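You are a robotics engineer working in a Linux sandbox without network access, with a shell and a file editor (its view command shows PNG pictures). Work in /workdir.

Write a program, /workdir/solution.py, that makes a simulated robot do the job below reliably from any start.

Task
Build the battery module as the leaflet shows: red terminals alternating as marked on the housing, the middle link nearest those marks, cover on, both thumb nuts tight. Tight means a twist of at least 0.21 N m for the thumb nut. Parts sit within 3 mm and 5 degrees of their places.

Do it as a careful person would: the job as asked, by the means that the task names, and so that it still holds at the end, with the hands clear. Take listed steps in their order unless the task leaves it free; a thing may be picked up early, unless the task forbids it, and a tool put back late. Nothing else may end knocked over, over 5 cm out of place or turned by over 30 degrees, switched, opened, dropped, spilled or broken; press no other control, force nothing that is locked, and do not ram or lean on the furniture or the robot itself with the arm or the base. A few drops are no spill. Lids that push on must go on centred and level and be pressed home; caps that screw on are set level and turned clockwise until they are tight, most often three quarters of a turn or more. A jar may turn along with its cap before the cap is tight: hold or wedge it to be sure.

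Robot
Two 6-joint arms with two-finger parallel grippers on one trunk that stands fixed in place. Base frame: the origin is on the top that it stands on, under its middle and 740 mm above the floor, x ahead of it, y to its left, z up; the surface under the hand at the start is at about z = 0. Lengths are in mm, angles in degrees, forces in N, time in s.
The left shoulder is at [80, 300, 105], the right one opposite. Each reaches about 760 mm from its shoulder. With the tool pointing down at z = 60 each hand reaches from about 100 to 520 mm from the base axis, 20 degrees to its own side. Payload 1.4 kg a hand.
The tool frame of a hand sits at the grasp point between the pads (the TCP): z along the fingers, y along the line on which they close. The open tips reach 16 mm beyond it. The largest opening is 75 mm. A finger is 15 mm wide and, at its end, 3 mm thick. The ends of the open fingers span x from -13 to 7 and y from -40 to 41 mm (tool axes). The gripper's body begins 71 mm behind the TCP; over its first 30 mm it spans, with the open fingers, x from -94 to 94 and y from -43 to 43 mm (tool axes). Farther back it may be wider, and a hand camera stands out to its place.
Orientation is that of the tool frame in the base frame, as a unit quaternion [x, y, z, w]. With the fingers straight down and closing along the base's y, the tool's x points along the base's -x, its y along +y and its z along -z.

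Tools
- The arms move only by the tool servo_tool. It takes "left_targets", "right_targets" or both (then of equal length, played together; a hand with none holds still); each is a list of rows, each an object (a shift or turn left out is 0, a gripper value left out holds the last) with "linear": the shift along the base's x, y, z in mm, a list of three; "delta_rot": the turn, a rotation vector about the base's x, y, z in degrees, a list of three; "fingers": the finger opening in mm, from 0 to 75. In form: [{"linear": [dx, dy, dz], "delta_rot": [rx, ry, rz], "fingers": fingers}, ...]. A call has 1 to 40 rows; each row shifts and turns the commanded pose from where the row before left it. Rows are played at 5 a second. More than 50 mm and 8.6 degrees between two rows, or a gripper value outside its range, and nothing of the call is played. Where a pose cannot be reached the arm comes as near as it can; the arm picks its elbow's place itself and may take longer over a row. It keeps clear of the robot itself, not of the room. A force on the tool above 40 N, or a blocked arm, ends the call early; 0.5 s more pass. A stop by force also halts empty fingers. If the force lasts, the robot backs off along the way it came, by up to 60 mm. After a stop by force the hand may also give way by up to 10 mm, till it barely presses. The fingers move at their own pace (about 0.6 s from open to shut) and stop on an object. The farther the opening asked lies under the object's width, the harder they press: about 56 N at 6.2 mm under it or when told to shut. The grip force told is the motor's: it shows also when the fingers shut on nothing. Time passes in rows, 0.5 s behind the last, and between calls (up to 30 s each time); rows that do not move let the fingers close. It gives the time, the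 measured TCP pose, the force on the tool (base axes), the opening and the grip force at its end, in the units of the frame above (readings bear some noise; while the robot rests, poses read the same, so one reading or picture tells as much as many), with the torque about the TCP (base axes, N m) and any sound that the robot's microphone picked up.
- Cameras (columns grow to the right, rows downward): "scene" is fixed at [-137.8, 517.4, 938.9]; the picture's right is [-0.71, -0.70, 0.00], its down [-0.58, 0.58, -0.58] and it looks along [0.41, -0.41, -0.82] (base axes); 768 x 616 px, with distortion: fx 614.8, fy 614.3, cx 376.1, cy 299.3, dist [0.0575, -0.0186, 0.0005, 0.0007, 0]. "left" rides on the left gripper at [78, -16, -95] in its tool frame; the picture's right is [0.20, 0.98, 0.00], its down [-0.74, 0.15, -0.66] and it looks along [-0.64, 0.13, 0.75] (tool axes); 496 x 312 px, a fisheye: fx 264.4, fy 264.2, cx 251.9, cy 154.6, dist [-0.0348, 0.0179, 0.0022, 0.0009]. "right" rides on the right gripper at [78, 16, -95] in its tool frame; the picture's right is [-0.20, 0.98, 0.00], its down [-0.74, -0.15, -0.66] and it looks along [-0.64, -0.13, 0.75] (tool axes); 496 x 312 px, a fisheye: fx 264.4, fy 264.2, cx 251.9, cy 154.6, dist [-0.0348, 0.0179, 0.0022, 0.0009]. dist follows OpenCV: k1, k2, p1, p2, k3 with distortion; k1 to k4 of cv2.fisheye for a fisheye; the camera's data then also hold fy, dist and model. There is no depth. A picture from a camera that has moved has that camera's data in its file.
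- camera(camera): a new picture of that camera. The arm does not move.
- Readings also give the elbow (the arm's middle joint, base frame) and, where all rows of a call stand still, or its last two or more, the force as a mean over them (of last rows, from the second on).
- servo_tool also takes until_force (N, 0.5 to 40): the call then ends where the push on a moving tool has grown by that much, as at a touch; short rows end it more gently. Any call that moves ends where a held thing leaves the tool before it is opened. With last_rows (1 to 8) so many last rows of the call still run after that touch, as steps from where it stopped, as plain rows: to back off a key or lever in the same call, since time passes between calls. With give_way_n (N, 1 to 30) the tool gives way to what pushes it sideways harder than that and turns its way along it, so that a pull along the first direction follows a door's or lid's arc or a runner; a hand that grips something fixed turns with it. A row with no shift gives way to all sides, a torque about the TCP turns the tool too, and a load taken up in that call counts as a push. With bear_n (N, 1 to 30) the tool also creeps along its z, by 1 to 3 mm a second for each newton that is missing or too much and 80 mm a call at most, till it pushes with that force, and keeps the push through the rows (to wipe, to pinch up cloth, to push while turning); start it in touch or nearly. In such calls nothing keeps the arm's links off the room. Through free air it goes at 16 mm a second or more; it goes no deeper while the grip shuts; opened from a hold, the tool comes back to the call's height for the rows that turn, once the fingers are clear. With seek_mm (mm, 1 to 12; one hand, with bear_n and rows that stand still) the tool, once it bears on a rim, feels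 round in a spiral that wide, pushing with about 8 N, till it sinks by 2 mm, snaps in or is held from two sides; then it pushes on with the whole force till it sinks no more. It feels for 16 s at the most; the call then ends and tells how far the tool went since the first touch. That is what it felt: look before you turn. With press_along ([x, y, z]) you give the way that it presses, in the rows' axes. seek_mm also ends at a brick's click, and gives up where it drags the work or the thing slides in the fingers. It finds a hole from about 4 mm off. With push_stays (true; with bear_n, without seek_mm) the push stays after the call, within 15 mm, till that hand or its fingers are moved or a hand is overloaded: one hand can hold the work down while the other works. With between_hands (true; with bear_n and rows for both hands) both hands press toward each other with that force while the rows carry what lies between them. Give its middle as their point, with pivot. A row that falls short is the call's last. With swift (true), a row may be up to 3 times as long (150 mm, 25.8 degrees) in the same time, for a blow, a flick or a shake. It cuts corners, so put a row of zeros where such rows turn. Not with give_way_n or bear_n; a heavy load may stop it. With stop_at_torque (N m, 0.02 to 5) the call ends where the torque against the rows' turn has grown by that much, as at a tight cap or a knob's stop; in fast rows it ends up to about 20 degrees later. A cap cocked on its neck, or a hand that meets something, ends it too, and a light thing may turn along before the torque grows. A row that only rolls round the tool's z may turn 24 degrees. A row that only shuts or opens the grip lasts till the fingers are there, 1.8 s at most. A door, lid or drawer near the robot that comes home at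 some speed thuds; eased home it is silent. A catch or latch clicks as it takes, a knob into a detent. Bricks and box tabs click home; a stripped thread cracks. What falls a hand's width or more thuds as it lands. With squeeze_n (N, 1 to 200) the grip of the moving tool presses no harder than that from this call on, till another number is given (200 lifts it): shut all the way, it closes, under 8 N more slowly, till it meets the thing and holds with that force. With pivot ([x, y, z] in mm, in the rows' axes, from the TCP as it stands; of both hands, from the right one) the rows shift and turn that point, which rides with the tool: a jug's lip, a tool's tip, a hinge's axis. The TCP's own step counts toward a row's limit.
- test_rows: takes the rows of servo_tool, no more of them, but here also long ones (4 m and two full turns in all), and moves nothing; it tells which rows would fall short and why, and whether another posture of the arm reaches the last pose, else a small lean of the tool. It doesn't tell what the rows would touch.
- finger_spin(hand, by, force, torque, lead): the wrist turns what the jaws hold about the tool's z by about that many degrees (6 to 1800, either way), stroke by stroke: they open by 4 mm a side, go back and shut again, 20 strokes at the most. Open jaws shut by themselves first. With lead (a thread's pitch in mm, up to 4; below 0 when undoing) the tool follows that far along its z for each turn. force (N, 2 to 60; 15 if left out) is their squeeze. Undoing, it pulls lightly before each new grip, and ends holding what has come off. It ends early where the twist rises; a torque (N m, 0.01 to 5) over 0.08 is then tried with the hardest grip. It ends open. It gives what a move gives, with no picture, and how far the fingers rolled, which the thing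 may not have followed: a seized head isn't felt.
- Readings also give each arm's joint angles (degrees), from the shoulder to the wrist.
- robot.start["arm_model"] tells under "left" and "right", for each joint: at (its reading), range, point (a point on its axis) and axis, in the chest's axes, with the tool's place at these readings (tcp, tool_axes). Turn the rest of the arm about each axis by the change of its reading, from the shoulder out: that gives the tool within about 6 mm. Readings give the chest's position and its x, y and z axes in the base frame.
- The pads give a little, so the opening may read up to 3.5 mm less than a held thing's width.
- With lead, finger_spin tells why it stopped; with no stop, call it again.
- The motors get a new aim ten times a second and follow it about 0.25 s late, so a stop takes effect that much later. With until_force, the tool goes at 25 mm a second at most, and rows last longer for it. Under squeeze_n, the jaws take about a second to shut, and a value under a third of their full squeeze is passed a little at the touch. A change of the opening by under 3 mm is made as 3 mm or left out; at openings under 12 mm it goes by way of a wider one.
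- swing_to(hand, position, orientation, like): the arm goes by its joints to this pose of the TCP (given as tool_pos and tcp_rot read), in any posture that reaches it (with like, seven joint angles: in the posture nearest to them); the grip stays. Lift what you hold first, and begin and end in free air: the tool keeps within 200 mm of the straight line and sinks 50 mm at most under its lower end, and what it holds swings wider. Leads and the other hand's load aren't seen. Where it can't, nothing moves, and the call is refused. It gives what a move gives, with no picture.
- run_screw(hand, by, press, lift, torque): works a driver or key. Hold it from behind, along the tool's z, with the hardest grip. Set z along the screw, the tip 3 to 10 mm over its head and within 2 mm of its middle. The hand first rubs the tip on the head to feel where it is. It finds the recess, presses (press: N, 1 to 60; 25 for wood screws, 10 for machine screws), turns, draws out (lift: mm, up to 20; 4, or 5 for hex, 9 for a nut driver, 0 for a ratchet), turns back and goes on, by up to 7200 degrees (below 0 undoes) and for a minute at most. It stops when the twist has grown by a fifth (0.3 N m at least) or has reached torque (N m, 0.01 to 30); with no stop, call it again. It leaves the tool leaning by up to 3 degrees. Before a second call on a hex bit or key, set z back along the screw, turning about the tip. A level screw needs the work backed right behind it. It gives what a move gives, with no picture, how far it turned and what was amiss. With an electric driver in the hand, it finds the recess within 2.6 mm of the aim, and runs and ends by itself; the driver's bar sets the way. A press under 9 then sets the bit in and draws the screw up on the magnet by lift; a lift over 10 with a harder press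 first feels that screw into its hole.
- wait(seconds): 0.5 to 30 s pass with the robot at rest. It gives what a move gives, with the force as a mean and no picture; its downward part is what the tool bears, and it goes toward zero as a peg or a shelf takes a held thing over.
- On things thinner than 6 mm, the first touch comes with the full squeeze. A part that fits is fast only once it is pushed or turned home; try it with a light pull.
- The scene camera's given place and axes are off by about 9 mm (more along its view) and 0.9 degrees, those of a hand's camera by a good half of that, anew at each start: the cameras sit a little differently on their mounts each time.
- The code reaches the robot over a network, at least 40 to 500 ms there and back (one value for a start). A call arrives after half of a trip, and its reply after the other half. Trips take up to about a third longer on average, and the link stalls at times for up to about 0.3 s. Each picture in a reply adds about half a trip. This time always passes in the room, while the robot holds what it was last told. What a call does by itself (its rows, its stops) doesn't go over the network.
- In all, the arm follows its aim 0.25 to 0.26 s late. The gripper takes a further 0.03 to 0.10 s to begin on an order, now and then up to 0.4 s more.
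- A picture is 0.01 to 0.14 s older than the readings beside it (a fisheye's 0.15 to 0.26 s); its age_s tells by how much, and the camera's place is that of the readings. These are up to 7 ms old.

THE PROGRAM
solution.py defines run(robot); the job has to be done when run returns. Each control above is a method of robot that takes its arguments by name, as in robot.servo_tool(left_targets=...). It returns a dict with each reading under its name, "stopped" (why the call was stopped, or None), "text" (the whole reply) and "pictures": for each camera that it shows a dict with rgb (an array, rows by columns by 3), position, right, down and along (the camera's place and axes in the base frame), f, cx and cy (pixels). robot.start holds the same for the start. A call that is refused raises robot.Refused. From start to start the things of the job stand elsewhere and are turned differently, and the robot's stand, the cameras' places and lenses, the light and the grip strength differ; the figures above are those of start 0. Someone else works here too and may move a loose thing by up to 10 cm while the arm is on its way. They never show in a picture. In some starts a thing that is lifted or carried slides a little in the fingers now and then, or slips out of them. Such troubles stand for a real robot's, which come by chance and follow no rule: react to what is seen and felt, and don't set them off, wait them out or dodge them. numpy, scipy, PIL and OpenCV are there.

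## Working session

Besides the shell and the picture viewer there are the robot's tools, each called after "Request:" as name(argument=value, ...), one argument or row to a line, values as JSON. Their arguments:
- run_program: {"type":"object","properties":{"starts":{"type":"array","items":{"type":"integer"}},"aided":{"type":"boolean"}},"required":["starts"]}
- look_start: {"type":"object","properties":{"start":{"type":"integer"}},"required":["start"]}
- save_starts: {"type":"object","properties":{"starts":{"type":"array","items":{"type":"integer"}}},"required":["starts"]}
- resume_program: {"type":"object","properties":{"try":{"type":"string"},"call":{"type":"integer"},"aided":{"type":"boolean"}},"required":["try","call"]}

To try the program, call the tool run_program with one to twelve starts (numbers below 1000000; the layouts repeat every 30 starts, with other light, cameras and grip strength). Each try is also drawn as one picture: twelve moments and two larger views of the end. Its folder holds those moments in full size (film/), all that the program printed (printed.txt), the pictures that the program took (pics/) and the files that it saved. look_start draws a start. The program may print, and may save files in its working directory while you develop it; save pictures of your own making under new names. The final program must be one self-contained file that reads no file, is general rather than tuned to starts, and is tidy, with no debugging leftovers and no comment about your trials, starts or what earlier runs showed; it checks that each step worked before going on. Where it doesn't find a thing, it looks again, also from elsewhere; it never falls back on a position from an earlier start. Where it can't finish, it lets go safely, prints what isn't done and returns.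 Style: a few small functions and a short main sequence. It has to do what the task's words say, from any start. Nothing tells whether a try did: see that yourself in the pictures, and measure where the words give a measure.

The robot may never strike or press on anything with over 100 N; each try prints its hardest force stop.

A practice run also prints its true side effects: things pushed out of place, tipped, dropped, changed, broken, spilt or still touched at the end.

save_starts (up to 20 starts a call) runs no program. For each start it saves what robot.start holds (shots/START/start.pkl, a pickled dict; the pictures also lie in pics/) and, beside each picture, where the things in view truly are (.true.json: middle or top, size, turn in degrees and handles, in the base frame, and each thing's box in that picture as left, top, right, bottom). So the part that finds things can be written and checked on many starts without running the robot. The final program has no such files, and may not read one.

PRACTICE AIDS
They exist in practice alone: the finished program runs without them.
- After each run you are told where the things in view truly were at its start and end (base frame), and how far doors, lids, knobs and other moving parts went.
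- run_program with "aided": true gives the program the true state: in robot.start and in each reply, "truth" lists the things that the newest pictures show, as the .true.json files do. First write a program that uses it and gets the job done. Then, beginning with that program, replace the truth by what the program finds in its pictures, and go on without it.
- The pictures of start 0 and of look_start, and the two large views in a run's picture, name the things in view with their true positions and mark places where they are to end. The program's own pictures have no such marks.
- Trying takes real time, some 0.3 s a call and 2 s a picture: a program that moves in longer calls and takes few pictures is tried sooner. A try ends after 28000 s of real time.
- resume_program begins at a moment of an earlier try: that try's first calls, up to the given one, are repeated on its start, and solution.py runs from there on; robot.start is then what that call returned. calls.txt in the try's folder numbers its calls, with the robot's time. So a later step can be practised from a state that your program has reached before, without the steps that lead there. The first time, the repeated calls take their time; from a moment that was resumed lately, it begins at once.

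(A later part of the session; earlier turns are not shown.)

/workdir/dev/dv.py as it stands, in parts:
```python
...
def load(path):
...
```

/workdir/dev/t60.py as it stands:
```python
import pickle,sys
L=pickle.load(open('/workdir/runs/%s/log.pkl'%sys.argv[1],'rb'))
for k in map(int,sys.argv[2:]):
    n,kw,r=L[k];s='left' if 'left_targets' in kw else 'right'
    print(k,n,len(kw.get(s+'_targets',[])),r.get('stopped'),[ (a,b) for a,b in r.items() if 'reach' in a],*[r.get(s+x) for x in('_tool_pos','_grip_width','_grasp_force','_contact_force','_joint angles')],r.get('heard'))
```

```bash
cd /workdir/dev; export OMP_NUM_THREADS=1 OPENBLAS_NUM_THREADS=1; sed -n 534,548p ../runs/034_start51/notes.txt | cut -c1-220; python3 t60.py 034_start51 496 497 498 499 500 501 502 503 | cut -c1-260; sed -n 589,612p ../runs/034_start38/notes.txt | cut -c1-220; python3 t60.py 034_start38 563 564 565 566 567 568 569 570 | cut -c1-260
```

```text
[492 c1501 r2012] MOVE nut left (15,0,34) 60 0 0 0 -7.16 [253.8 63.8 0 0 0 0 ] [366.8 54.4 137.5 0 0 59.9]
[497 c1530 r2036] guess None 0.72 -0.00
[497 c1530 r2036] locate nut 0.72 [1.1 -1 0 0 0 0 ] [0 -0.4 0.1 0 0 0 ] 0.72
[499 c1535 r2041] guess None 0.82 -0.00
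[499 c1535 r2041] locate nut 0.82 [0.4 -0.1 0 0 0 0 ] [0 -0.2 0 -0.1 0 0 ] 0.82
[501 c1541 r2045] MISHAP stopped in row 4 (left hand): the force on the tool passed its limit at 40 N (the readings are from after the stop); the commanded pose is now the measured one
[506 c1553 r2053] checkpoint
[506 c1553 r2061] MOVE nut right (15,0,38) 60 0 0 0 -8.63 [255.2 62.6 0 0 0 0 ] [366.8 54.4 137.5 0 0 29.9]
[510 c1576 r2083] guess None 0.79 -0.00
[510 c1576 r2083] guess None 0.30 106.33
[510 c1576 r2083] guess None 0.31 107.86
[510 c1576 r2083] guess -45 0.27 61.94
[510 c1576 r2083] guess -30 0.29 60.62
[510 c1576 r2083] guess -15 0.30 106.71
[510 c1576 r2083] guess 0 0.30 107.85
496 servo_tool 16 None [] [230.2, 89.5, 65.3] 49.9 0.0 [-0.3, -1.1, 3.5] [51.0, -17.3, 0.0, 135.5, 31.2, 91.3, 5.1] None
497 camera 0 None [] None None None None None None
498 servo_tool 18 None [] [250.6, 74.8, 37.3] 49.9 0.1 [-0.8, -0.1, 0.2] [49.7, -9.6, 0.0, 136.7, 21.6, 91.0, 4.0] None
499 camera 0 None [] None None None None None None
500 servo_tool 16 None [] [256.4, 68.3, 22.6] 49.9 0.0 [1.0, -1.0, -0.5] [49.6, -6.0, 0.0, 137.5, 17.1, 90.7, 3.5] None
501 servo_tool 15 stopped in row 4 (left hand): the force on the tool passed its limit at 40 N (the readings are from after the stop); the commanded pose is now the measured one [] [255.8, 69.9, 14.1] 49.9 0.1 [-0.6, 0.6, 0.5] [49.5, -4.6, 0.0, 138.0, 16.1, 90
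502 servo_tool 21 None [] [259.6, -405.5, 227.8] 14.1 0.1 [2.9, 0.2, 4.1] [-28.8, -21.4, 0.0, 99.5, 73.7, 87.3, -5.1] None
503 servo_tool 1 None [] [255.8, 69.9, 14.1] 49.9 0.0 [0.8, -0.7, -0.2] [49.5, -4.6, 0.0, 138.0, 16.1, 90.6, 3.5] None
[560 c1770 r2111] MOVE nut left (10.50,0,-48) 60 0 0 0 -4.00 [230.5 11.9 14.1 -106.6 34.7 106.6] [402.1 467.6 4.9 -14.3 14 90.5]
[564 c1786 r2125] guess None 0.41 144.05
[564 c1786 r2126] guess -45 0.32 107.44
[564 c1786 r2126] guess -30 0.37 110.71
[564 c1786 r2126] guess -15 0.39 135.34
[564 c1786 r2126] guess 0 0.40 144.85
[564 c1786 r2126] guess 15 0.45 151.25
[564 c1786 r2126] guess 30 0.39 171.06
[564 c1786 r2126] guess 45 0.43 177.18
[564 c1786 r2126] guess 180 0.43 -35.36
[564 c1786 r2126] guess None 0.30 143.98
[564 c1786 r2126] guess None 0.39 143.98
[564 c1786 r2126] guess None 0.32 143.98
[564 c1786 r2126] guess None 0.32 143.98
[564 c1786 r2126] locate nut 0.41 [0 3.5 -0.4 -0.1 0 0 ] [-0.1 0.6 -0.1 -0.1 0 0 ] 0.41 0.34 0.27
[567 c1795 r2132] guess None 0.42 144.39
[567 c1795 r2132] locate nut 0.42 [0 1.1 -5.4 -0.3 0 0 ] [-0.2 1.5 -0.5 -0.2 -0.1 0 ] 0.42
[569 c1801 r2136] MISHAP stopped in row 4 (left hand): the force on the tool passed its limit at 40 N (the readings are from after the stop); the commanded pose is now the measured one
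[574 c1813 r2143] checkpoint
[574 c1813 r2145] MOVE nut left (10.50,0,-57) 60 0 0 0 -6.69 [232.5 4.9 14.1 -106.9 34.3 106.9] [227.7 413.5 4.9 -12.2 15.1 77 ]
[578 c1827 r2156] guess None 0.66 144.12
[578 c1827 r2156] guess -45 0.53 117.88
[578 c1827 r2156] guess -30 0.68 139.39
[578 c1827 r2156] guess -15 0.66 140.51
563 servo_tool 29 None [] [189.7, 67.8, 50.6] 49.9 0.0 [-2.5, 0.4, 3.4] [67.8, -20.6, 0.0, 143.1, 24.1, 107.7, 25.8] None
564 camera 0 None [] None None None None None None
565 servo_tool 18 None [] [205.6, 44.6, 27.8] 49.9 0.0 [0.6, -1.0, -0.4] [66.2, -11.7, 0.0, 143.1, 14.0, 106.7, 24.3] None
566 servo_tool 15 None [] [208.2, 44.1, 26.6] 49.9 0.1 [0.8, -0.3, 0.3] [65.8, -11.3, 0.0, 143.1, 13.4, 106.7, 24.2] None
567 camera 0 None [] None None None None None None
568 servo_tool 17 None [] [220.9, 31.9, 12.7] 49.9 0.0 [0.2, 0.3, 0.1] [64.4, -5.3, 0.0, 141.8, 8.5, 106.1, 23.5] None
569 servo_tool 15 stopped in row 4 (left hand): the force on the tool passed its limit at 40 N (the readings are from after the stop); the commanded pose is now the measured one [] [221.7, 31.1, 9.7] 49.9 0.1 [0.2, 1.1, 1.3] [64.4, -4.4, 0.0, 141.8, 7.9, 106.1
570 servo_tool 21 None [] [249.9, -393.5, 216.5] 61.8 0.1 [-1.6, 3.4, -3.9] [-23.4, -19.6, 0.0, 99.6, 78.0, 93.5, -0.2] None
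```

```bash
cd /workdir/runs; ls 034_start51 | grep -v '^v[0-9]\|^loc\|^mea\|^ck\|^mis' ; cat 034_start51/printed.txt | cut -c1-200; sed -n 500,503p 034_start51/calls.txt; cd ../dev; python3 - <<'E'
import pickle,glob,numpy as np
for d in sorted(glob.glob('/workdir/runs/0[23]*/log.pkl')):
    if d<'/workdir/runs/026': continue
    L=pickle.load(open(d,'rb'))
    for k,(n,kw,r) in enumerate(L):
        if r.get('stopped') and 'force on' in r['stopped']:
            s='left' if 'left_targets' in kw else 'right'
            print(d.split('/')[-2],k,len(kw[s+'_targets']),r['stopped'][:18],r['stopped'][58:76],r[s+'_tool_pos'],r[s+'_grip_width'],r[s+'_joint angles'])
E
```

```text
calls.txt
film
film.png
log.pkl
notes.txt
pics
printed.txt
solution.py
Mishap: a move fell short
Mishap: a move fell short
Nut tightened with 0.47 N m
Mishap: stopped in row 4 (left hand): the force on the tool passed its limit at 40 N (the readings are from after the stop); the commanded pose is now the measured one
Nut tightened with 0.42 N m
The module is built.
real 2638.9563133716583
500 1539.2 s servo_tool
501 1540.7 s servo_tool
502 1545.9 s servo_tool
503 1546.8 s servo_tool
027_start110 383 36 stopped in row 13  d its limit at 40  [231.8, 42.9, 164.4] 0.0 [57.9, -6.8, 0.0, 103.2, 62.0, 79.9, -61.0]
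034_start38 569 15 stopped in row 4 (  its limit at 40 N [221.7, 31.1, 9.7] 49.9 [64.4, -4.4, 0.0, 141.8, 7.9, 106.1, 23.3]
034_start51 501 15 stopped in row 4 (  its limit at 40 N [255.8, 69.9, 14.1] 49.9 [49.5, -4.6, 0.0, 138.0, 16.1, 90.6, 3.5]
```

```bash
cd /workdir/runs; cat 034_start36/printed.txt | cut -c1-160; grep -n "MOVE nut" 034_start36/notes.txt | cut -c1-150; grep " step \| stroke \| stop " 034_start36/notes.txt | cut -c1-110 | awk '{printf "%s | ", $0; if (NR%2==0) print ""}' | cut -c1-230 | tail -75
```

```text
Nut tightened with 0.47 N m
Nut tightened with 0.80 N m
The module is built.
real 3853.950559616089
477:[405 c1312 r1697] MOVE nut left (15,0,34) 60 0 0 0 -7.21 [203.6 189.5 0 0 0 0 ] [475.3 234 137.5 0 0 15.9]
619:[584 c1754 r2362] MOVE nut left (15,0,46) 30 0 0 0 -18.60 [694.5 452.7 0 0 0 0 ] [332.7 86.8 137.5 0 0 0.9]
[831 c2335 r3177] step 33 [0.4 -1.7 0.3 0.2 -0.7 -36.1] 0.10 25.30 | [832 c2336 r3179] step 36 [0.3 -1.9 0.2 0.2 -0.8 -39.2] 0.07 25.30 | 
[833 c2338 r3182] step 39 [0.3 -1.9 0.1 0.3 -0.9 -42.3] 0.11 25.30 | [834 c2339 r3186] step 42 [0.3 -2.3 0 0.3 -1 -45.4] 0.11 25.30 | 
[835 c2340 r3189] step 45 [0.5 -2.4 0 0.4 -0.9 -48.1] 0.11 25.30 | [836 c2342 r3191] step 48 [0.3 -2.6 -0.1 0.3 -0.7 -51.1] 0.10 25.30 | 
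[837 c2343 r3194] step 51 [0 -2.9 0 0.2 -0.7 -54.2] 0.10 25.30 | [838 c2344 r3197] step 54 [-0.1 -3 -0.2 0.2 -0.7 -57.3] 0.09 25.30 | 
[839 c2345 r3201] step 57 [-0.2 -3.1 -0.4 0.2 -0.7 -60.3] 0.11 25.30 | [840 c2347 r3204] step 60 [-0.2 -3.3 -0.3 0.2 -0.8 -63.5] 0.15 25.30 | 
[841 c2348 r3207] step 63 [-0.4 -3.4 -0.4 0.2 -0.7 -66.8] 0.09 25.30 | [842 c2349 r3209] step 66 [-0.5 -3.6 -0.5 0.2 -0.7 -69.4] 0.13 25.30 | 
[843 c2350 r3212] step 69 [-0.6 -3.6 -0.4 0.2 -0.8 -72.5] 0.11 25.30 | [844 c2352 r3214] step 72 [-0.8 -3.7 -0.4 0.2 -0.7 -75.7] 0.11 25.30 | 
[845 c2353 r3216] step 75 [-0.8 -3.6 -0.5 0.2 -0.8 -78.5] 0.11 25.30 | [846 c2354 r3218] step 78 [-1.1 -3.8 -0.4 0.2 -0.7 -81.6] 0.12 25.30 | 
[847 c2355 r3220] step 81 [-1.2 -3.8 -0.5 0.1 -0.8 -84 ] 0.11 25.30 | [848 c2357 r3222] step 84 [-1.4 -3.8 -0.3 0.2 -0.5 -87.3] 0.08 25.30 | 
[849 c2358 r3225] step 87 [-1.7 -3.8 -0.5 0.2 -0.4 -90.2] 0.14 25.30 | [850 c2359 r3227] step 90 [-1.8 -3.8 -0.4 0.2 -0.3 -93.1] 0.09 25.30 | 
[851 c2360 r3229] step 93 [-2 -4.2 -0.6 0.2 -0.5 -96.2] 0.17 25.30 | [852 c2362 r3232] step 96 [-2.2 -4.1 -0.6 0 -0.4 -99.2] 0.11 25.30 | 
[857 c2377 r3255] stop stopped in row 7 (left hand): the torque grew by the amount asked; the commanded pose i | [857 c2377 r3255] stroke 25 [-1.6 -2 0.3 -0.7 -0.9 -24.3] -0.14 25.60 | 
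[863 c2391 r3284] step 0 [1 1 0.4 0.1 -0.5 -2.5] 0.11 26.90 | [864 c2392 r3287] step 3 [1.2 0.9 0.3 0 -0.5 -5.4] 0.12 26.90 | 
[865 c2393 r3290] step 6 [1.3 0.7 0.4 0 -0.7 -8.7] 0.10 26.90 | [866 c2394 r3293] step 9 [1.2 0.2 0.1 -0.1 -0.6 -11.6] 0.10 26.90 | 
[867 c2396 r3296] step 12 [1.3 0.1 0.3 -0.1 -0.7 -14.8] 0.12 26.90 | [868 c2397 r3298] step 15 [1.3 -0.2 0.1 0 -0.6 -17.8] 0.14 26.90 | 
[869 c2398 r3302] step 18 [1.3 -0.4 0.1 -0.1 -0.7 -20.7] 0.10 26.90 | [870 c2400 r3305] step 21 [1.5 -0.4 0.1 -0.1 -0.8 -23.9] 0.12 26.90 | 
[871 c2401 r3307] step 24 [1.3 -0.6 0.1 -0.1 -0.9 -27.2] 0.13 26.90 | [872 c2402 r3311] step 27 [1.4 -1.2 0 -0.2 -0.8 -29.8] 0.10 26.90 | 
[873 c2403 r3314] step 30 [1.3 -1.4 0.1 -0.2 -1 -33 ] 0.13 26.90 | [874 c2405 r3317] step 33 [1.3 -1.8 0.2 -0.2 -1.1 -35.9] 0.12 26.90 | 
[875 c2406 r3321] step 36 [1.1 -2 0.2 -0.1 -0.8 -38.7] 0.17 26.90 | [876 c2407 r3324] step 39 [1.1 -2.3 0.2 -0.2 -1 -41.5] 0.11 26.90 | 
[877 c2409 r3328] step 42 [0.9 -2.1 0.1 -0.2 -1.1 -44.5] 0.12 26.90 | [878 c2410 r3332] step 45 [1 -2.4 -0.1 -0.2 -0.9 -48.1] 0.13 26.90 | 
[879 c2411 r3335] step 48 [0.8 -2.9 0.1 -0.3 -0.9 -51.1] 0.13 26.90 | [880 c2413 r3338] step 51 [0.8 -3 -0.1 -0.2 -0.9 -54.4] 0.15 26.90 | 
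[881 c2414 r3341] step 54 [0.6 -3.1 -0.3 -0.2 -0.9 -57.6] 0.12 26.90 | [882 c2415 r3344] step 57 [0.5 -3.3 -0.4 -0.2 -1.1 -60.1] 0.13 26.90 | 
[883 c2416 r3347] step 60 [0.2 -3.6 -0.5 -0.3 -1 -62.9] 0.15 26.90 | [884 c2418 r3351] step 63 [0.2 -3.8 -0.6 -0.4 -1 -65.8] 0.15 26.90 | 
[885 c2419 r3355] step 66 [-0.1 -3.9 -0.6 -0.3 -0.8 -69.1] 0.15 26.90 | [886 c2420 r3358] step 69 [-0.1 -3.9 -0.4 -0.4 -1.1 -72 ] 0.18 26.90 | 
[887 c2421 r3362] step 72 [-0.1 -4 -0.5 -0.4 -1.1 -75.4] 0.14 26.90 | [888 c2423 r3366] step 75 [-0.4 -4.1 -0.5 -0.4 -1.1 -77.9] 0.14 26.90 | 
[889 c2424 r3369] step 78 [-0.7 -4.2 -0.5 -0.5 -1 -80.7] 0.17 26.90 | [890 c2425 r3373] step 81 [-0.9 -4.3 -0.4 -0.5 -1.1 -84 ] 0.13 26.90 | 
[891 c2426 r3377] step 84 [-1.2 -4.3 -0.5 -0.5 -1 -87.1] 0.13 26.90 | [892 c2428 r3381] step 87 [-1.4 -4.6 -0.7 -0.6 -0.8 -90.2] 0.13 26.90 | 
[893 c2429 r3385] step 90 [-1.5 -4.6 -0.6 -0.7 -1.1 -92.8] 0.16 26.90 | [894 c2430 r3389] step 93 [-2.1 -4.6 -0.5 -0.7 -0.9 -96.1] 0.13 26.90 | 
[895 c2432 r3394] step 96 [-2.4 -4.5 -0.5 -0.7 -1 -98.8] 0.15 26.90 | [900 c2445 r3430] stop stopped in row 3 (left hand): the torque grew by the amount asked; the commanded pose i | 
[900 c2445 r3430] stroke 27 [-1.6 -1.1 0.2 -1 -0.5 -7.4] -0.19 26.60 | [904 c2451 r3446] step 0 [0.3 0.8 0.5 -0.9 -0.4 -2.1] 0.11 25.30 | 
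[905 c2452 r3451] step 3 [0.3 0.5 0.5 -0.8 -0.5 -5.1] 0.13 25.30 | [906 c2454 r3454] step 6 [0.3 0.3 0.4 -0.7 -0.6 -8.1] 0.10 25.30 | 
[907 c2455 r3458] step 9 [0.6 0.2 0.6 -0.7 -0.8 -11 ] 0.13 25.30 | [908 c2456 r3461] step 12 [0.7 0.1 0.5 -0.7 -0.8 -14.1] 0.13 25.30 | 
[909 c2458 r3464] step 15 [0.7 -0.2 0.5 -0.8 -0.9 -17.4] 0.14 25.30 | [910 c2459 r3467] step 18 [0.7 -0.3 0.4 -0.8 -0.9 -20.3] 0.13 25.30 | 
[911 c2460 r3469] step 21 [0.9 -0.5 0.3 -0.8 -0.8 -23.2] 0.10 25.30 | [912 c2461 r3473] step 24 [0.7 -0.8 0.4 -0.8 -0.9 -26.2] 0.15 25.30 | 
[913 c2463 r3476] step 27 [0.6 -1.2 0.4 -0.8 -0.9 -29.3] 0.14 25.30 | [914 c2464 r3480] step 30 [0.6 -1.5 0.3 -0.7 -1.1 -32.3] 0.08 25.30 | 
[915 c2465 r3484] step 33 [0.3 -2 0.3 -0.7 -1.1 -34.9] 0.12 25.30 | [916 c2466 r3488] step 36 [0.5 -1.9 0.4 -0.7 -1.2 -38.1] 0.09 25.30 | 
[917 c2468 r3492] step 39 [0.4 -2.1 0.5 -0.7 -1.1 -40.8] 0.16 25.30 | [918 c2469 r3495] step 42 [0.5 -2.3 0.3 -0.6 -0.9 -44.3] 0.13 25.30 | 
[919 c2470 r3498] step 45 [0.4 -2.5 0.4 -0.6 -0.9 -47.2] 0.08 25.30 | [920 c2472 r3502] step 48 [0.2 -2.8 0.2 -0.5 -0.8 -49.9] 0.11 25.30 | 
[921 c2473 r3506] step 51 [-0.1 -2.8 0.2 -0.6 -0.8 -52.9] 0.10 25.30 | [922 c2474 r3510] step 54 [-0.2 -3 -0.1 -0.6 -0.8 -56.2] 0.11 25.30 | 
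[923 c2475 r3515] step 57 [0 -2.8 0 -0.5 -0.9 -59.6] 0.13 25.30 | [924 c2477 r3518] step 60 [-0.1 -3 -0.1 -0.6 -0.9 -62.5] 0.11 25.30 | 
[925 c2478 r3522] step 63 [-0.3 -3.2 0.1 -0.4 -0.8 -65.3] 0.12 25.30 | [926 c2479 r3526] step 66 [-0.5 -3.4 0 -0.5 -1.1 -68.6] 0.14 25.30 | 
[927 c2480 r3530] step 69 [-0.5 -3.5 -0.1 -0.4 -1 -71.2] 0.15 25.30 | [928 c2482 r3534] step 72 [-0.6 -3.7 -0.2 -0.6 -1 -74.5] 0.16 25.30 | 
[929 c2483 r3539] step 75 [-0.9 -3.8 -0.2 -0.5 -1.1 -77.6] 0.14 25.30 | [930 c2484 r3543] step 78 [-1.1 -3.8 -0.2 -0.6 -1.1 -80.7] 0.16 25.30 | 
[931 c2485 r3547] step 81 [-1.1 -3.8 -0.2 -0.7 -1.1 -83.7] 0.14 25.30 | [932 c2487 r3549] step 84 [-1.4 -3.8 -0.3 -0.7 -1.1 -86.3] 0.19 25.30 | 
[933 c2488 r3553] step 87 [-1.8 -4.2 -0.2 -0.7 -1 -89.6] 0.20 25.30 | [934 c2489 r3556] step 90 [-1.9 -4.3 -0.2 -0.7 -1 -92.3] 0.21 25.30 | 
[935 c2490 r3559] step 93 [-2 -4.1 -0.2 -0.7 -1 -95 ] 0.25 25.30 | [936 c2492 r3563] step 96 [-2.3 -4.1 -0.3 -0.8 -1 -98.2] 0.25 25.30 | 
[940 c2503 r3596] stop stopped in row 7 (left hand): the torque grew by the amount asked; the commanded pose i | [940 c2503 r3596] stroke 29 [-1 -2.4 0.3 -0.8 -1.5 -29.6] -0.23 25.60 | 
[946 c2517 r3630] step 0 [0.3 0.7 0.1 -0.1 -0.3 -2.7] 0.19 26.90 | [947 c2519 r3633] step 3 [0.3 0.5 0.1 0 -0.3 -5.5] 0.14 26.90 | 
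[948 c2520 r3636] step 6 [0.4 0.3 0 0 -0.3 -8.7] 0.16 26.90 | [949 c2521 r3640] step 9 [0.7 0.4 0.1 0 -0.7 -11.6] 0.19 26.90 | 
[950 c2522 r3643] step 12 [0.7 0.1 0.1 -0.1 -0.7 -14.3] 0.18 26.90 | [951 c2524 r3647] step 15 [0.8 -0.1 0 -0.1 -0.6 -17.5] 0.23 26.90 | 
[952 c2525 r3652] step 18 [0.9 -0.5 -0.2 -0.2 -0.8 -20.6] 0.23 26.90 | [953 c2526 r3657] step 21 [0.9 -0.7 -0.3 -0.2 -0.5 -23.7] 0.21 26.90 | 
[954 c2528 r3661] step 24 [1 -1 0.2 -0.2 -1 -26.7] 0.21 26.90 | [955 c2529 r3666] step 27 [0.9 -1.2 0.1 -0.2 -1.2 -29.7] 0.23 26.90 | 
[956 c2530 r3671] step 30 [0.8 -1.5 0.1 -0.2 -0.9 -32.5] 0.24 26.90 | [957 c2531 r3675] step 33 [0.7 -1.8 0.1 -0.3 -0.9 -35.5] 0.21 26.90 | 
[958 c2533 r3679] step 36 [0.8 -1.8 0 -0.3 -1 -38.7] 0.27 26.90 | [959 c2534 r3682] step 39 [0.6 -2 -0.1 -0.3 -0.9 -41.6] 0.29 26.90 | 
[960 c2535 r3685] step 42 [0.7 -2.4 -0.1 -0.3 -0.9 -44.8] 0.30 26.90 | [961 c2536 r3689] step 45 [0.5 -2.7 -0.1 -0.2 -0.9 -47.1] 0.32 26.90 | 
[962 c2538 r3693] step 48 [0.5 -2.9 -0.1 -0.2 -0.8 -50.6] 0.28 26.90 | [963 c2539 r3695] step 51 [0.3 -2.9 -0.2 -0.3 -0.7 -53.7] 0.29 26.90 | 
[964 c2540 r3699] step 54 [0.2 -3 -0.3 -0.3 -0.8 -56.7] 0.27 26.90 | [965 c2542 r3703] step 57 [0.2 -3.2 -0.5 -0.4 -0.9 -59.6] 0.29 26.90 | 
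[966 c2543 r3707] step 60 [0.1 -3.4 -0.5 -0.5 -0.9 -62.5] 0.30 26.90 | [967 c2544 r3710] step 63 [-0.1 -3.7 -0.5 -0.5 -0.9 -65.9] 0.27 26.90 | 
[968 c2545 r3713] step 66 [-0.3 -3.8 -0.5 -0.6 -1.3 -68.5] 0.30 26.90 | [969 c2547 r3716] step 69 [-0.3 -3.9 -0.6 -0.6 -1.2 -71.7] 0.33 26.90 | 
[970 c2548 r3717] step 72 [-0.5 -3.9 -0.6 -0.7 -1.4 -74.5] 0.30 26.90 | [971 c2549 r3719] step 75 [-0.8 -4 -0.6 -0.7 -1.3 -77.5] 0.28 26.90 | 
[972 c2550 r3723] step 78 [-0.9 -4.1 -0.6 -0.5 -1 -80.9] 0.35 26.90 | [973 c2552 r3724] step 81 [-1.1 -4 -0.5 -0.5 -1 -83.5] 0.31 26.90 | 
[974 c2553 r3727] step 84 [-1.2 -4 -0.6 -0.6 -1.2 -86.4] 0.42 26.90 | [975 c2554 r3730] step 87 [-1.4 -4.2 -0.5 -0.6 -1.1 -89.6] 0.28 26.90 | 
[976 c2555 r3734] step 90 [-1.6 -4.3 -0.5 -0.6 -1.2 -92.6] 0.35 26.90 | [977 c2557 r3737] step 93 [-1.8 -4.4 -0.6 -0.6 -1.3 -95.5] 0.32 26.90 | 
[978 c2558 r3740] step 96 [-2.1 -4.5 -0.6 -0.7 -1.4 -98.6] 0.28 26.90 | [983 c2571 r3766] stop stopped in row 3 (left hand): the torque grew by the amount asked; the commanded pose i | 
[983 c2571 r3766] stroke 31 [-0.5 -0.6 0.2 -1 -0.4 -2.2] -0.20 26.90 | [987 c2577 r3777] step 0 [0.6 1 0.1 -0.7 -0.7 -1.9] 0.22 26.20 | 
[988 c2578 r3781] step 3 [0.7 0.8 0 -0.7 -0.6 -4.7] 0.29 26.20 | [989 c2580 r3785] step 6 [0.8 0.5 0.1 -0.7 -0.8 -8 ] 0.32 26.20 | 
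[990 c2581 r3789] step 9 [0.8 0.2 0.3 -0.8 -0.8 -11.1] 0.29 26.20 | [991 c2582 r3792] step 12 [1 0.1 0.2 -0.8 -0.8 -14.2] 0.28 26.20 | 
[992 c2584 r3796] step 15 [1.1 -0.1 0 -0.8 -1.1 -17.2] 0.29 26.20 | [993 c2585 r3798] step 18 [1 -0.2 0 -0.8 -1 -20.2] 0.28 25.90 | 
[994 c2586 r3803] step 21 [1.1 -0.5 0 -0.9 -1.3 -22.9] 0.30 25.90 | [995 c2588 r3807] step 24 [1 -0.9 0.2 -0.9 -1.1 -25.8] 0.39 25.90 | 
[996 c2589 r3811] step 27 [1 -1.2 0.1 -0.9 -1.4 -28.8] 0.32 25.90 | [997 c2590 r3814] step 30 [1 -1.2 0.1 -1 -1.4 -31.9] 0.40 25.90 | 
[998 c2591 r3818] step 33 [0.9 -1.5 0.1 -1 -1.4 -34.8] 0.36 25.90 | [999 c2593 r3820] step 36 [0.9 -1.8 0.1 -1.1 -1.4 -37.9] 0.39 25.90 | 
[1000 c2594 r3823] step 39 [0.8 -2 0.1 -0.9 -1.3 -40.6] 0.34 25.90 | [1001 c2595 r3825] step 42 [0.7 -2.2 0.2 -1 -1.5 -44.1] 0.35 25.90 | 
[1002 c2596 r3827] step 45 [0.5 -2.6 0 -0.9 -1.4 -46.6] 0.34 25.90 | [1003 c2598 r3831] step 48 [0.5 -2.7 0.1 -0.8 -1.3 -50.2] 0.38 25.90 | 
[1004 c2599 r3834] step 51 [0.2 -2.8 0 -0.8 -1.2 -52.8] 0.39 25.90 | [1005 c2600 r3837] step 54 [0.3 -2.9 -0.2 -0.8 -1.3 -55.6] 0.35 25.90 | 
[1006 c2602 r3839] step 57 [0 -3 0 -1.1 -1.1 -57.7] 0.90 26.20 | 
```

```bash
cd /workdir/runs; python3 - <<'E'
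import glob,re
for d in sorted(glob.glob('034_*')):
    seq=[];out=[]
    for l in open(d+'/notes.txt'):
        w=l.split()
        if ' MOVE nut' in l and seq: out.append(seq);seq=[]
        if w[3]=='stroke': seq.append('S%s(%s)'%(w[4],w[-2]))
        if w[3]=='step': seq.append(int(round(float(w[-2])*100)))
    out.append(seq)
    for s in out:
        if not s: continue
        k=next(i for i,x in enumerate(s) if isinstance(x,int))
        t=s[max(k-4,0):]
        if len(t)>40: t=t[:4]+['..%d..'%(len(t)-40)]+t[-36:]
        print(d[9:],' '.join(map(str,t)))
E
```

```text
36 S17(0.07) S18(0.12) S19(0.11) S20(-0.13) ..10.. 11 12 14 10 13 10 14 14 12 9 10 12 13 14 13 14 14 15 13 11 13 11 8 S22(0.08) S23(-0.09) 28 34 42 40 34 22 15 21 31 46 58
36 S12(0.12) S13(0.07) S14(0.10) S15(-0.10) ..224.. 27 29 30 27 30 33 30 28 35 31 42 28 35 32 28 S31(-0.20) 22 29 32 29 28 29 28 30 39 32 40 36 39 34 35 34 38 39 35 90
37 S21(0.13) S22(0.11) S23(0.25) S24(0.41) 43 49 41 38 27 22 5 11 38 55
37 S21(0.14) S22(0.15) S23(0.24) S24(0.35) 36 33 35 22 10 -3 20 37 42 50 57
38 S20(0.12) S21(0.10) S22(0.09) S23(0.35) 5 15 31 41 45 51
38 S15(0.12) S16(0.13) S17(0.14) S18(-0.13) ..12.. 9 9 12 16 16 12 13 9 13 13 12 14 18 11 13 14 8 15 15 14 12 S20(0.14) S21(0.10) S22(0.12) S23(0.13) S24(0.00) 36 29 17 14 2 32 38 46 50 57
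39 S20(0.13) S21(0.12) S22(0.12) S23(-0.19) 45 52
39 S21(0.13) S22(0.16) S23(0.24) S24(0.03) 45 49 38 29 23 10 6 23 45 57
51 S21(0.10) S22(0.10) S23(0.23) S24(0.39) 38 30 23 15 3 -2 24 37 43 49 57
51 S20(0.13) S21(0.09) S22(0.13) S23(0.29) 47 53
54 S12(0.08) S13(0.09) S14(0.04) S15(-0.14) ..73.. 11 7 7 7 6 4 7 10 6 9 10 8 9 5 6 3 6 6 9 10 4 8 9 10 6 10 6 10 8 6 6 S24(0.10) S25(-0.04) 39 46 52
55 S21(0.12) S22(0.14) S23(0.11) S24(0.37) 35 35 45 46 54
55 S20(0.12) S21(0.13) S22(0.11) S23(0.27) -3 21 22 27 29 34 39 43 47 54
56 S21(0.07) S22(0.10) S23(0.17) S24(0.37) 42 45 51 57
56 S20(0.12) S21(0.11) S22(0.09) S23(-0.02) -2 25 36 47 51 57
57 S20(0.10) S21(0.11) S22(0.14) S23(0.41) -3 28 38 43 49 52 59
57 S20(0.11) S21(0.18) S22(0.13) S23(0.37) -3 26 40 44 51 53 57
58 S20(0.11) S21(0.12) S22(0.09) S23(-0.10) 34 52 55
58 S21(0.11) S22(0.12) S23(0.16) S24(0.42) 40 39 45 52 60
62 S20(0.09) S21(0.11) S22(0.07) S23(-0.19) 26 41 51
62 S13(0.12) S14(0.10) S15(0.11) S16(-0.12) ..15.. 12 13 15 14 14 11 11 13 13 11 13 18 11 12 11 12 14 10 S18(0.13) S19(0.09) S20(0.09) S21(0.07) S22(0.09) S23(0.15) S24(-0.02) 31 33 28 21 13 -17 21 34 45 50 55
```

```bash
cd /workdir/runs; python3 - <<'E'
import pickle
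L=pickle.load(open('034_start36/log.pkl','rb'))
for k in list(range(999,1010)):
    n,kw,r=L[k]
    if n=='servo_tool' and 'left_targets' in kw: print(k,len(kw['left_targets']),r['left_contact_force'],r['left_moment'],r['left_joint angles'],r['left_grip_width'],r['left_grasp_force'],r['heard'] if 'heard' in r else '')
print(L[1006][2]['text'])
L=pickle.load(open('034_start37/log.pkl','rb'))
import re
ks=[int(l.split()[0][1:]) for l in open('034_start37/notes.txt') if ' step ' in l][:10]
for k in range(ks[0]-5,ks[-1]+2):
    n,kw,r=L[k];s='left' if 'left_targets' in kw else 'right'
    if n=='servo_tool': print(k,len(kw[s+'_targets']),r[s+'_contact_force'],r[s+'_moment'],r[s+'_joint angles'],r[s+'_grip_width'],r[s+'_grasp_force'],r['heard'] if 'heard' in r else '')
E
```

```text
999 3 [4.6, -7.7, 2.0] [0.2, 0.06, 0.39] [41.4, -18.0, 0.0, 124.3, 26.5, 101.5, 15.8] 25.9 50.7 
1000 3 [4.5, -6.8, 1.0] [-0.02, 0.05, 0.34] [40.4, -18.3, 0.0, 124.6, 26.1, 98.8, 13.2] 25.9 50.7 
1001 3 [4.9, -7.5, 2.3] [0.2, 0.17, 0.35] [38.9, -18.9, 0.0, 125.3, 25.2, 95.1, 9.8] 25.9 51.2 
1002 3 [4.2, -5.7, 1.4] [-0.03, 0.12, 0.34] [38.0, -18.9, 0.0, 125.4, 25.1, 92.6, 7.5] 25.9 50.9 
1003 3 [1.2, -4.6, 0.8] [0.07, -0.12, 0.38] [36.4, -18.9, 0.0, 125.3, 25.1, 88.7, 4.1] 25.9 51.3 
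1004 3 [-1.1, -3.4, -2.7] [0.06, 0.14, 0.39] [35.3, -18.9, 0.0, 125.3, 25.2, 85.8, 1.6] 25.9 51.1 
1005 3 [-0.4, -3.3, 0.0] [0.17, 0.32, 0.35] [34.1, -18.8, 0.0, 125.3, 25.2, 82.9, -1.0] 25.9 50.8 
1006 3 [-7.3, -1.5, -0.6] [0.24, -0.24, 0.9] [33.0, -18.6, 0.0, 125.0, 25.5, 80.2, -2.9] 26.2 50.9 
1007 2 [-4.1, 1.8, -3.1] [-0.06, -0.07, 0.09] [32.4, -18.5, 0.0, 125.0, 25.8, 79.1, -5.6] 37.1 0.1 
1008 10 [-0.3, -2.0, -4.4] [0.0, -0.1, 0.09] [30.0, -30.0, 0.0, 123.5, 37.5, 77.3, -7.5] 37.1 0.0 
clock: 2601.5
left_tool_pos: [327.3, 95.4, 151.6]
left_tcp_rot: [0.313, 0.855, -0.181, 0.372]
left_contact_force: [-7.3, -1.5, -0.6]
left_moment: [0.24, -0.24, 0.9]
left_grip_width: 26.2
left_grasp_force: 50.9
left_joint angles: [33.0, -18.6, 0.0, 125.0, 25.5, 80.2, -2.9]
left_elbow: [6.2, 335.0, 355.0]
right_tool_pos: [372.1, -157.3, 225.9]
right_tcp_rot: [0.845, -0.384, 0.174, -0.329]
right_contact_force: [0.0, -0.2, 0.3]
right_moment: [0.02, 0.01, -0.02]
right_grip_width: 74.9
right_grasp_force: 0.1
right_joint angles: [28.8, -22.0, 0.0, 114.7, 43.8, 83.8, -99.9]
right_elbow: [-8.8, -338.1, 350.1]
left joints allow a turn about the tool's z of: [110.0, -130.0]
chest position: [-0.0, -0.0, 105.1]
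chest axes: [[1.0, 0.0, 0.0], [0.0, 1.0, 0.0], [0.0, 0.0, 1.0]]
548 2 [2.2, 0.1, 1.2] [0.02, 0.16, 0.0] [7.3, -0.6, 0.0, 99.6, 64.8, 114.2, 45.6] 26.3 17.5 
549 7 [5.9, -2.1, 2.0] [-0.05, 0.13, 0.41] [2.4, -6.7, 0.0, 106.4, 54.3, 98.7, 11.7] 26.6 21.6 
550 2 [3.3, -0.7, 1.3] [-0.02, -0.06, 0.09] [2.4, -6.8, 0.0, 106.4, 54.3, 98.4, 10.1] 41.4 0.1 
551 13 [2.8, 0.6, 0.1] [-0.04, -0.02, -0.05] [7.2, -0.5, 0.0, 99.2, 65.0, 114.3, 45.4] 41.4 0.1 
552 2 [3.2, 1.4, 0.6] [-0.08, 0.0, -0.1] [7.2, -0.5, 0.0, 99.2, 64.9, 114.3, 45.5] 26.6 59.5 
553 3 [6.5, -4.1, 3.7] [0.13, 0.25, 0.43] [6.9, -1.3, 0.0, 100.2, 63.7, 114.0, 44.3] 26.6 60.4 
554 3 [6.0, -3.4, 2.6] [0.15, 0.17, 0.49] [6.5, -2.1, 0.0, 101.1, 62.3, 112.8, 41.1] 26.6 59.9 
555 3 [6.9, -2.2, 2.7] [0.05, 0.15, 0.41] [6.2, -2.9, 0.0, 102.1, 60.7, 111.5, 37.7] 26.6 59.8 
556 3 [5.2, -2.5, 2.9] [0.05, 0.07, 0.38] [5.7, -3.6, 0.0, 103.0, 59.2, 110.1, 34.0] 26.6 59.9 
557 3 [6.9, -2.2, 2.6] [0.05, 0.06, 0.27] [5.2, -4.3, 0.0, 103.8, 57.8, 108.7, 30.5] 26.3 60.0 
558 3 [6.8, -1.4, 1.5] [-0.05, 0.06, 0.22] [4.9, -4.6, 0.0, 104.1, 57.1, 107.5, 27.2] 25.9 60.2 
559 3 [6.9, -1.1, 2.2] [-0.17, -0.06, 0.05] [4.4, -5.3, 0.0, 104.9, 55.7, 105.7, 23.4] 25.6 60.4 
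560 3 [6.4, -1.4, 2.4] [-0.05, -0.02, 0.11] [3.7, -5.5, 0.0, 105.2, 55.0, 103.7, 20.1] 25.2 60.1 
561 3 [6.1, -1.2, 1.8] [0.01, -0.07, 0.38] [3.4, -5.6, 0.0, 105.3, 54.8, 102.8, 18.5] 25.2 60.0 
562 3 [6.3, -2.2, 1.0] [0.02, -0.08, 0.55] [3.0, -6.2, 0.0, 105.9, 53.9, 101.4, 16.3] 24.8 60.0 
563 2 [5.1, -0.6, 2.5] [-0.02, -0.1, 0.07] [2.9, -6.8, 0.0, 106.0, 54.0, 100.0, 13.4] 38.2 0.1 
```

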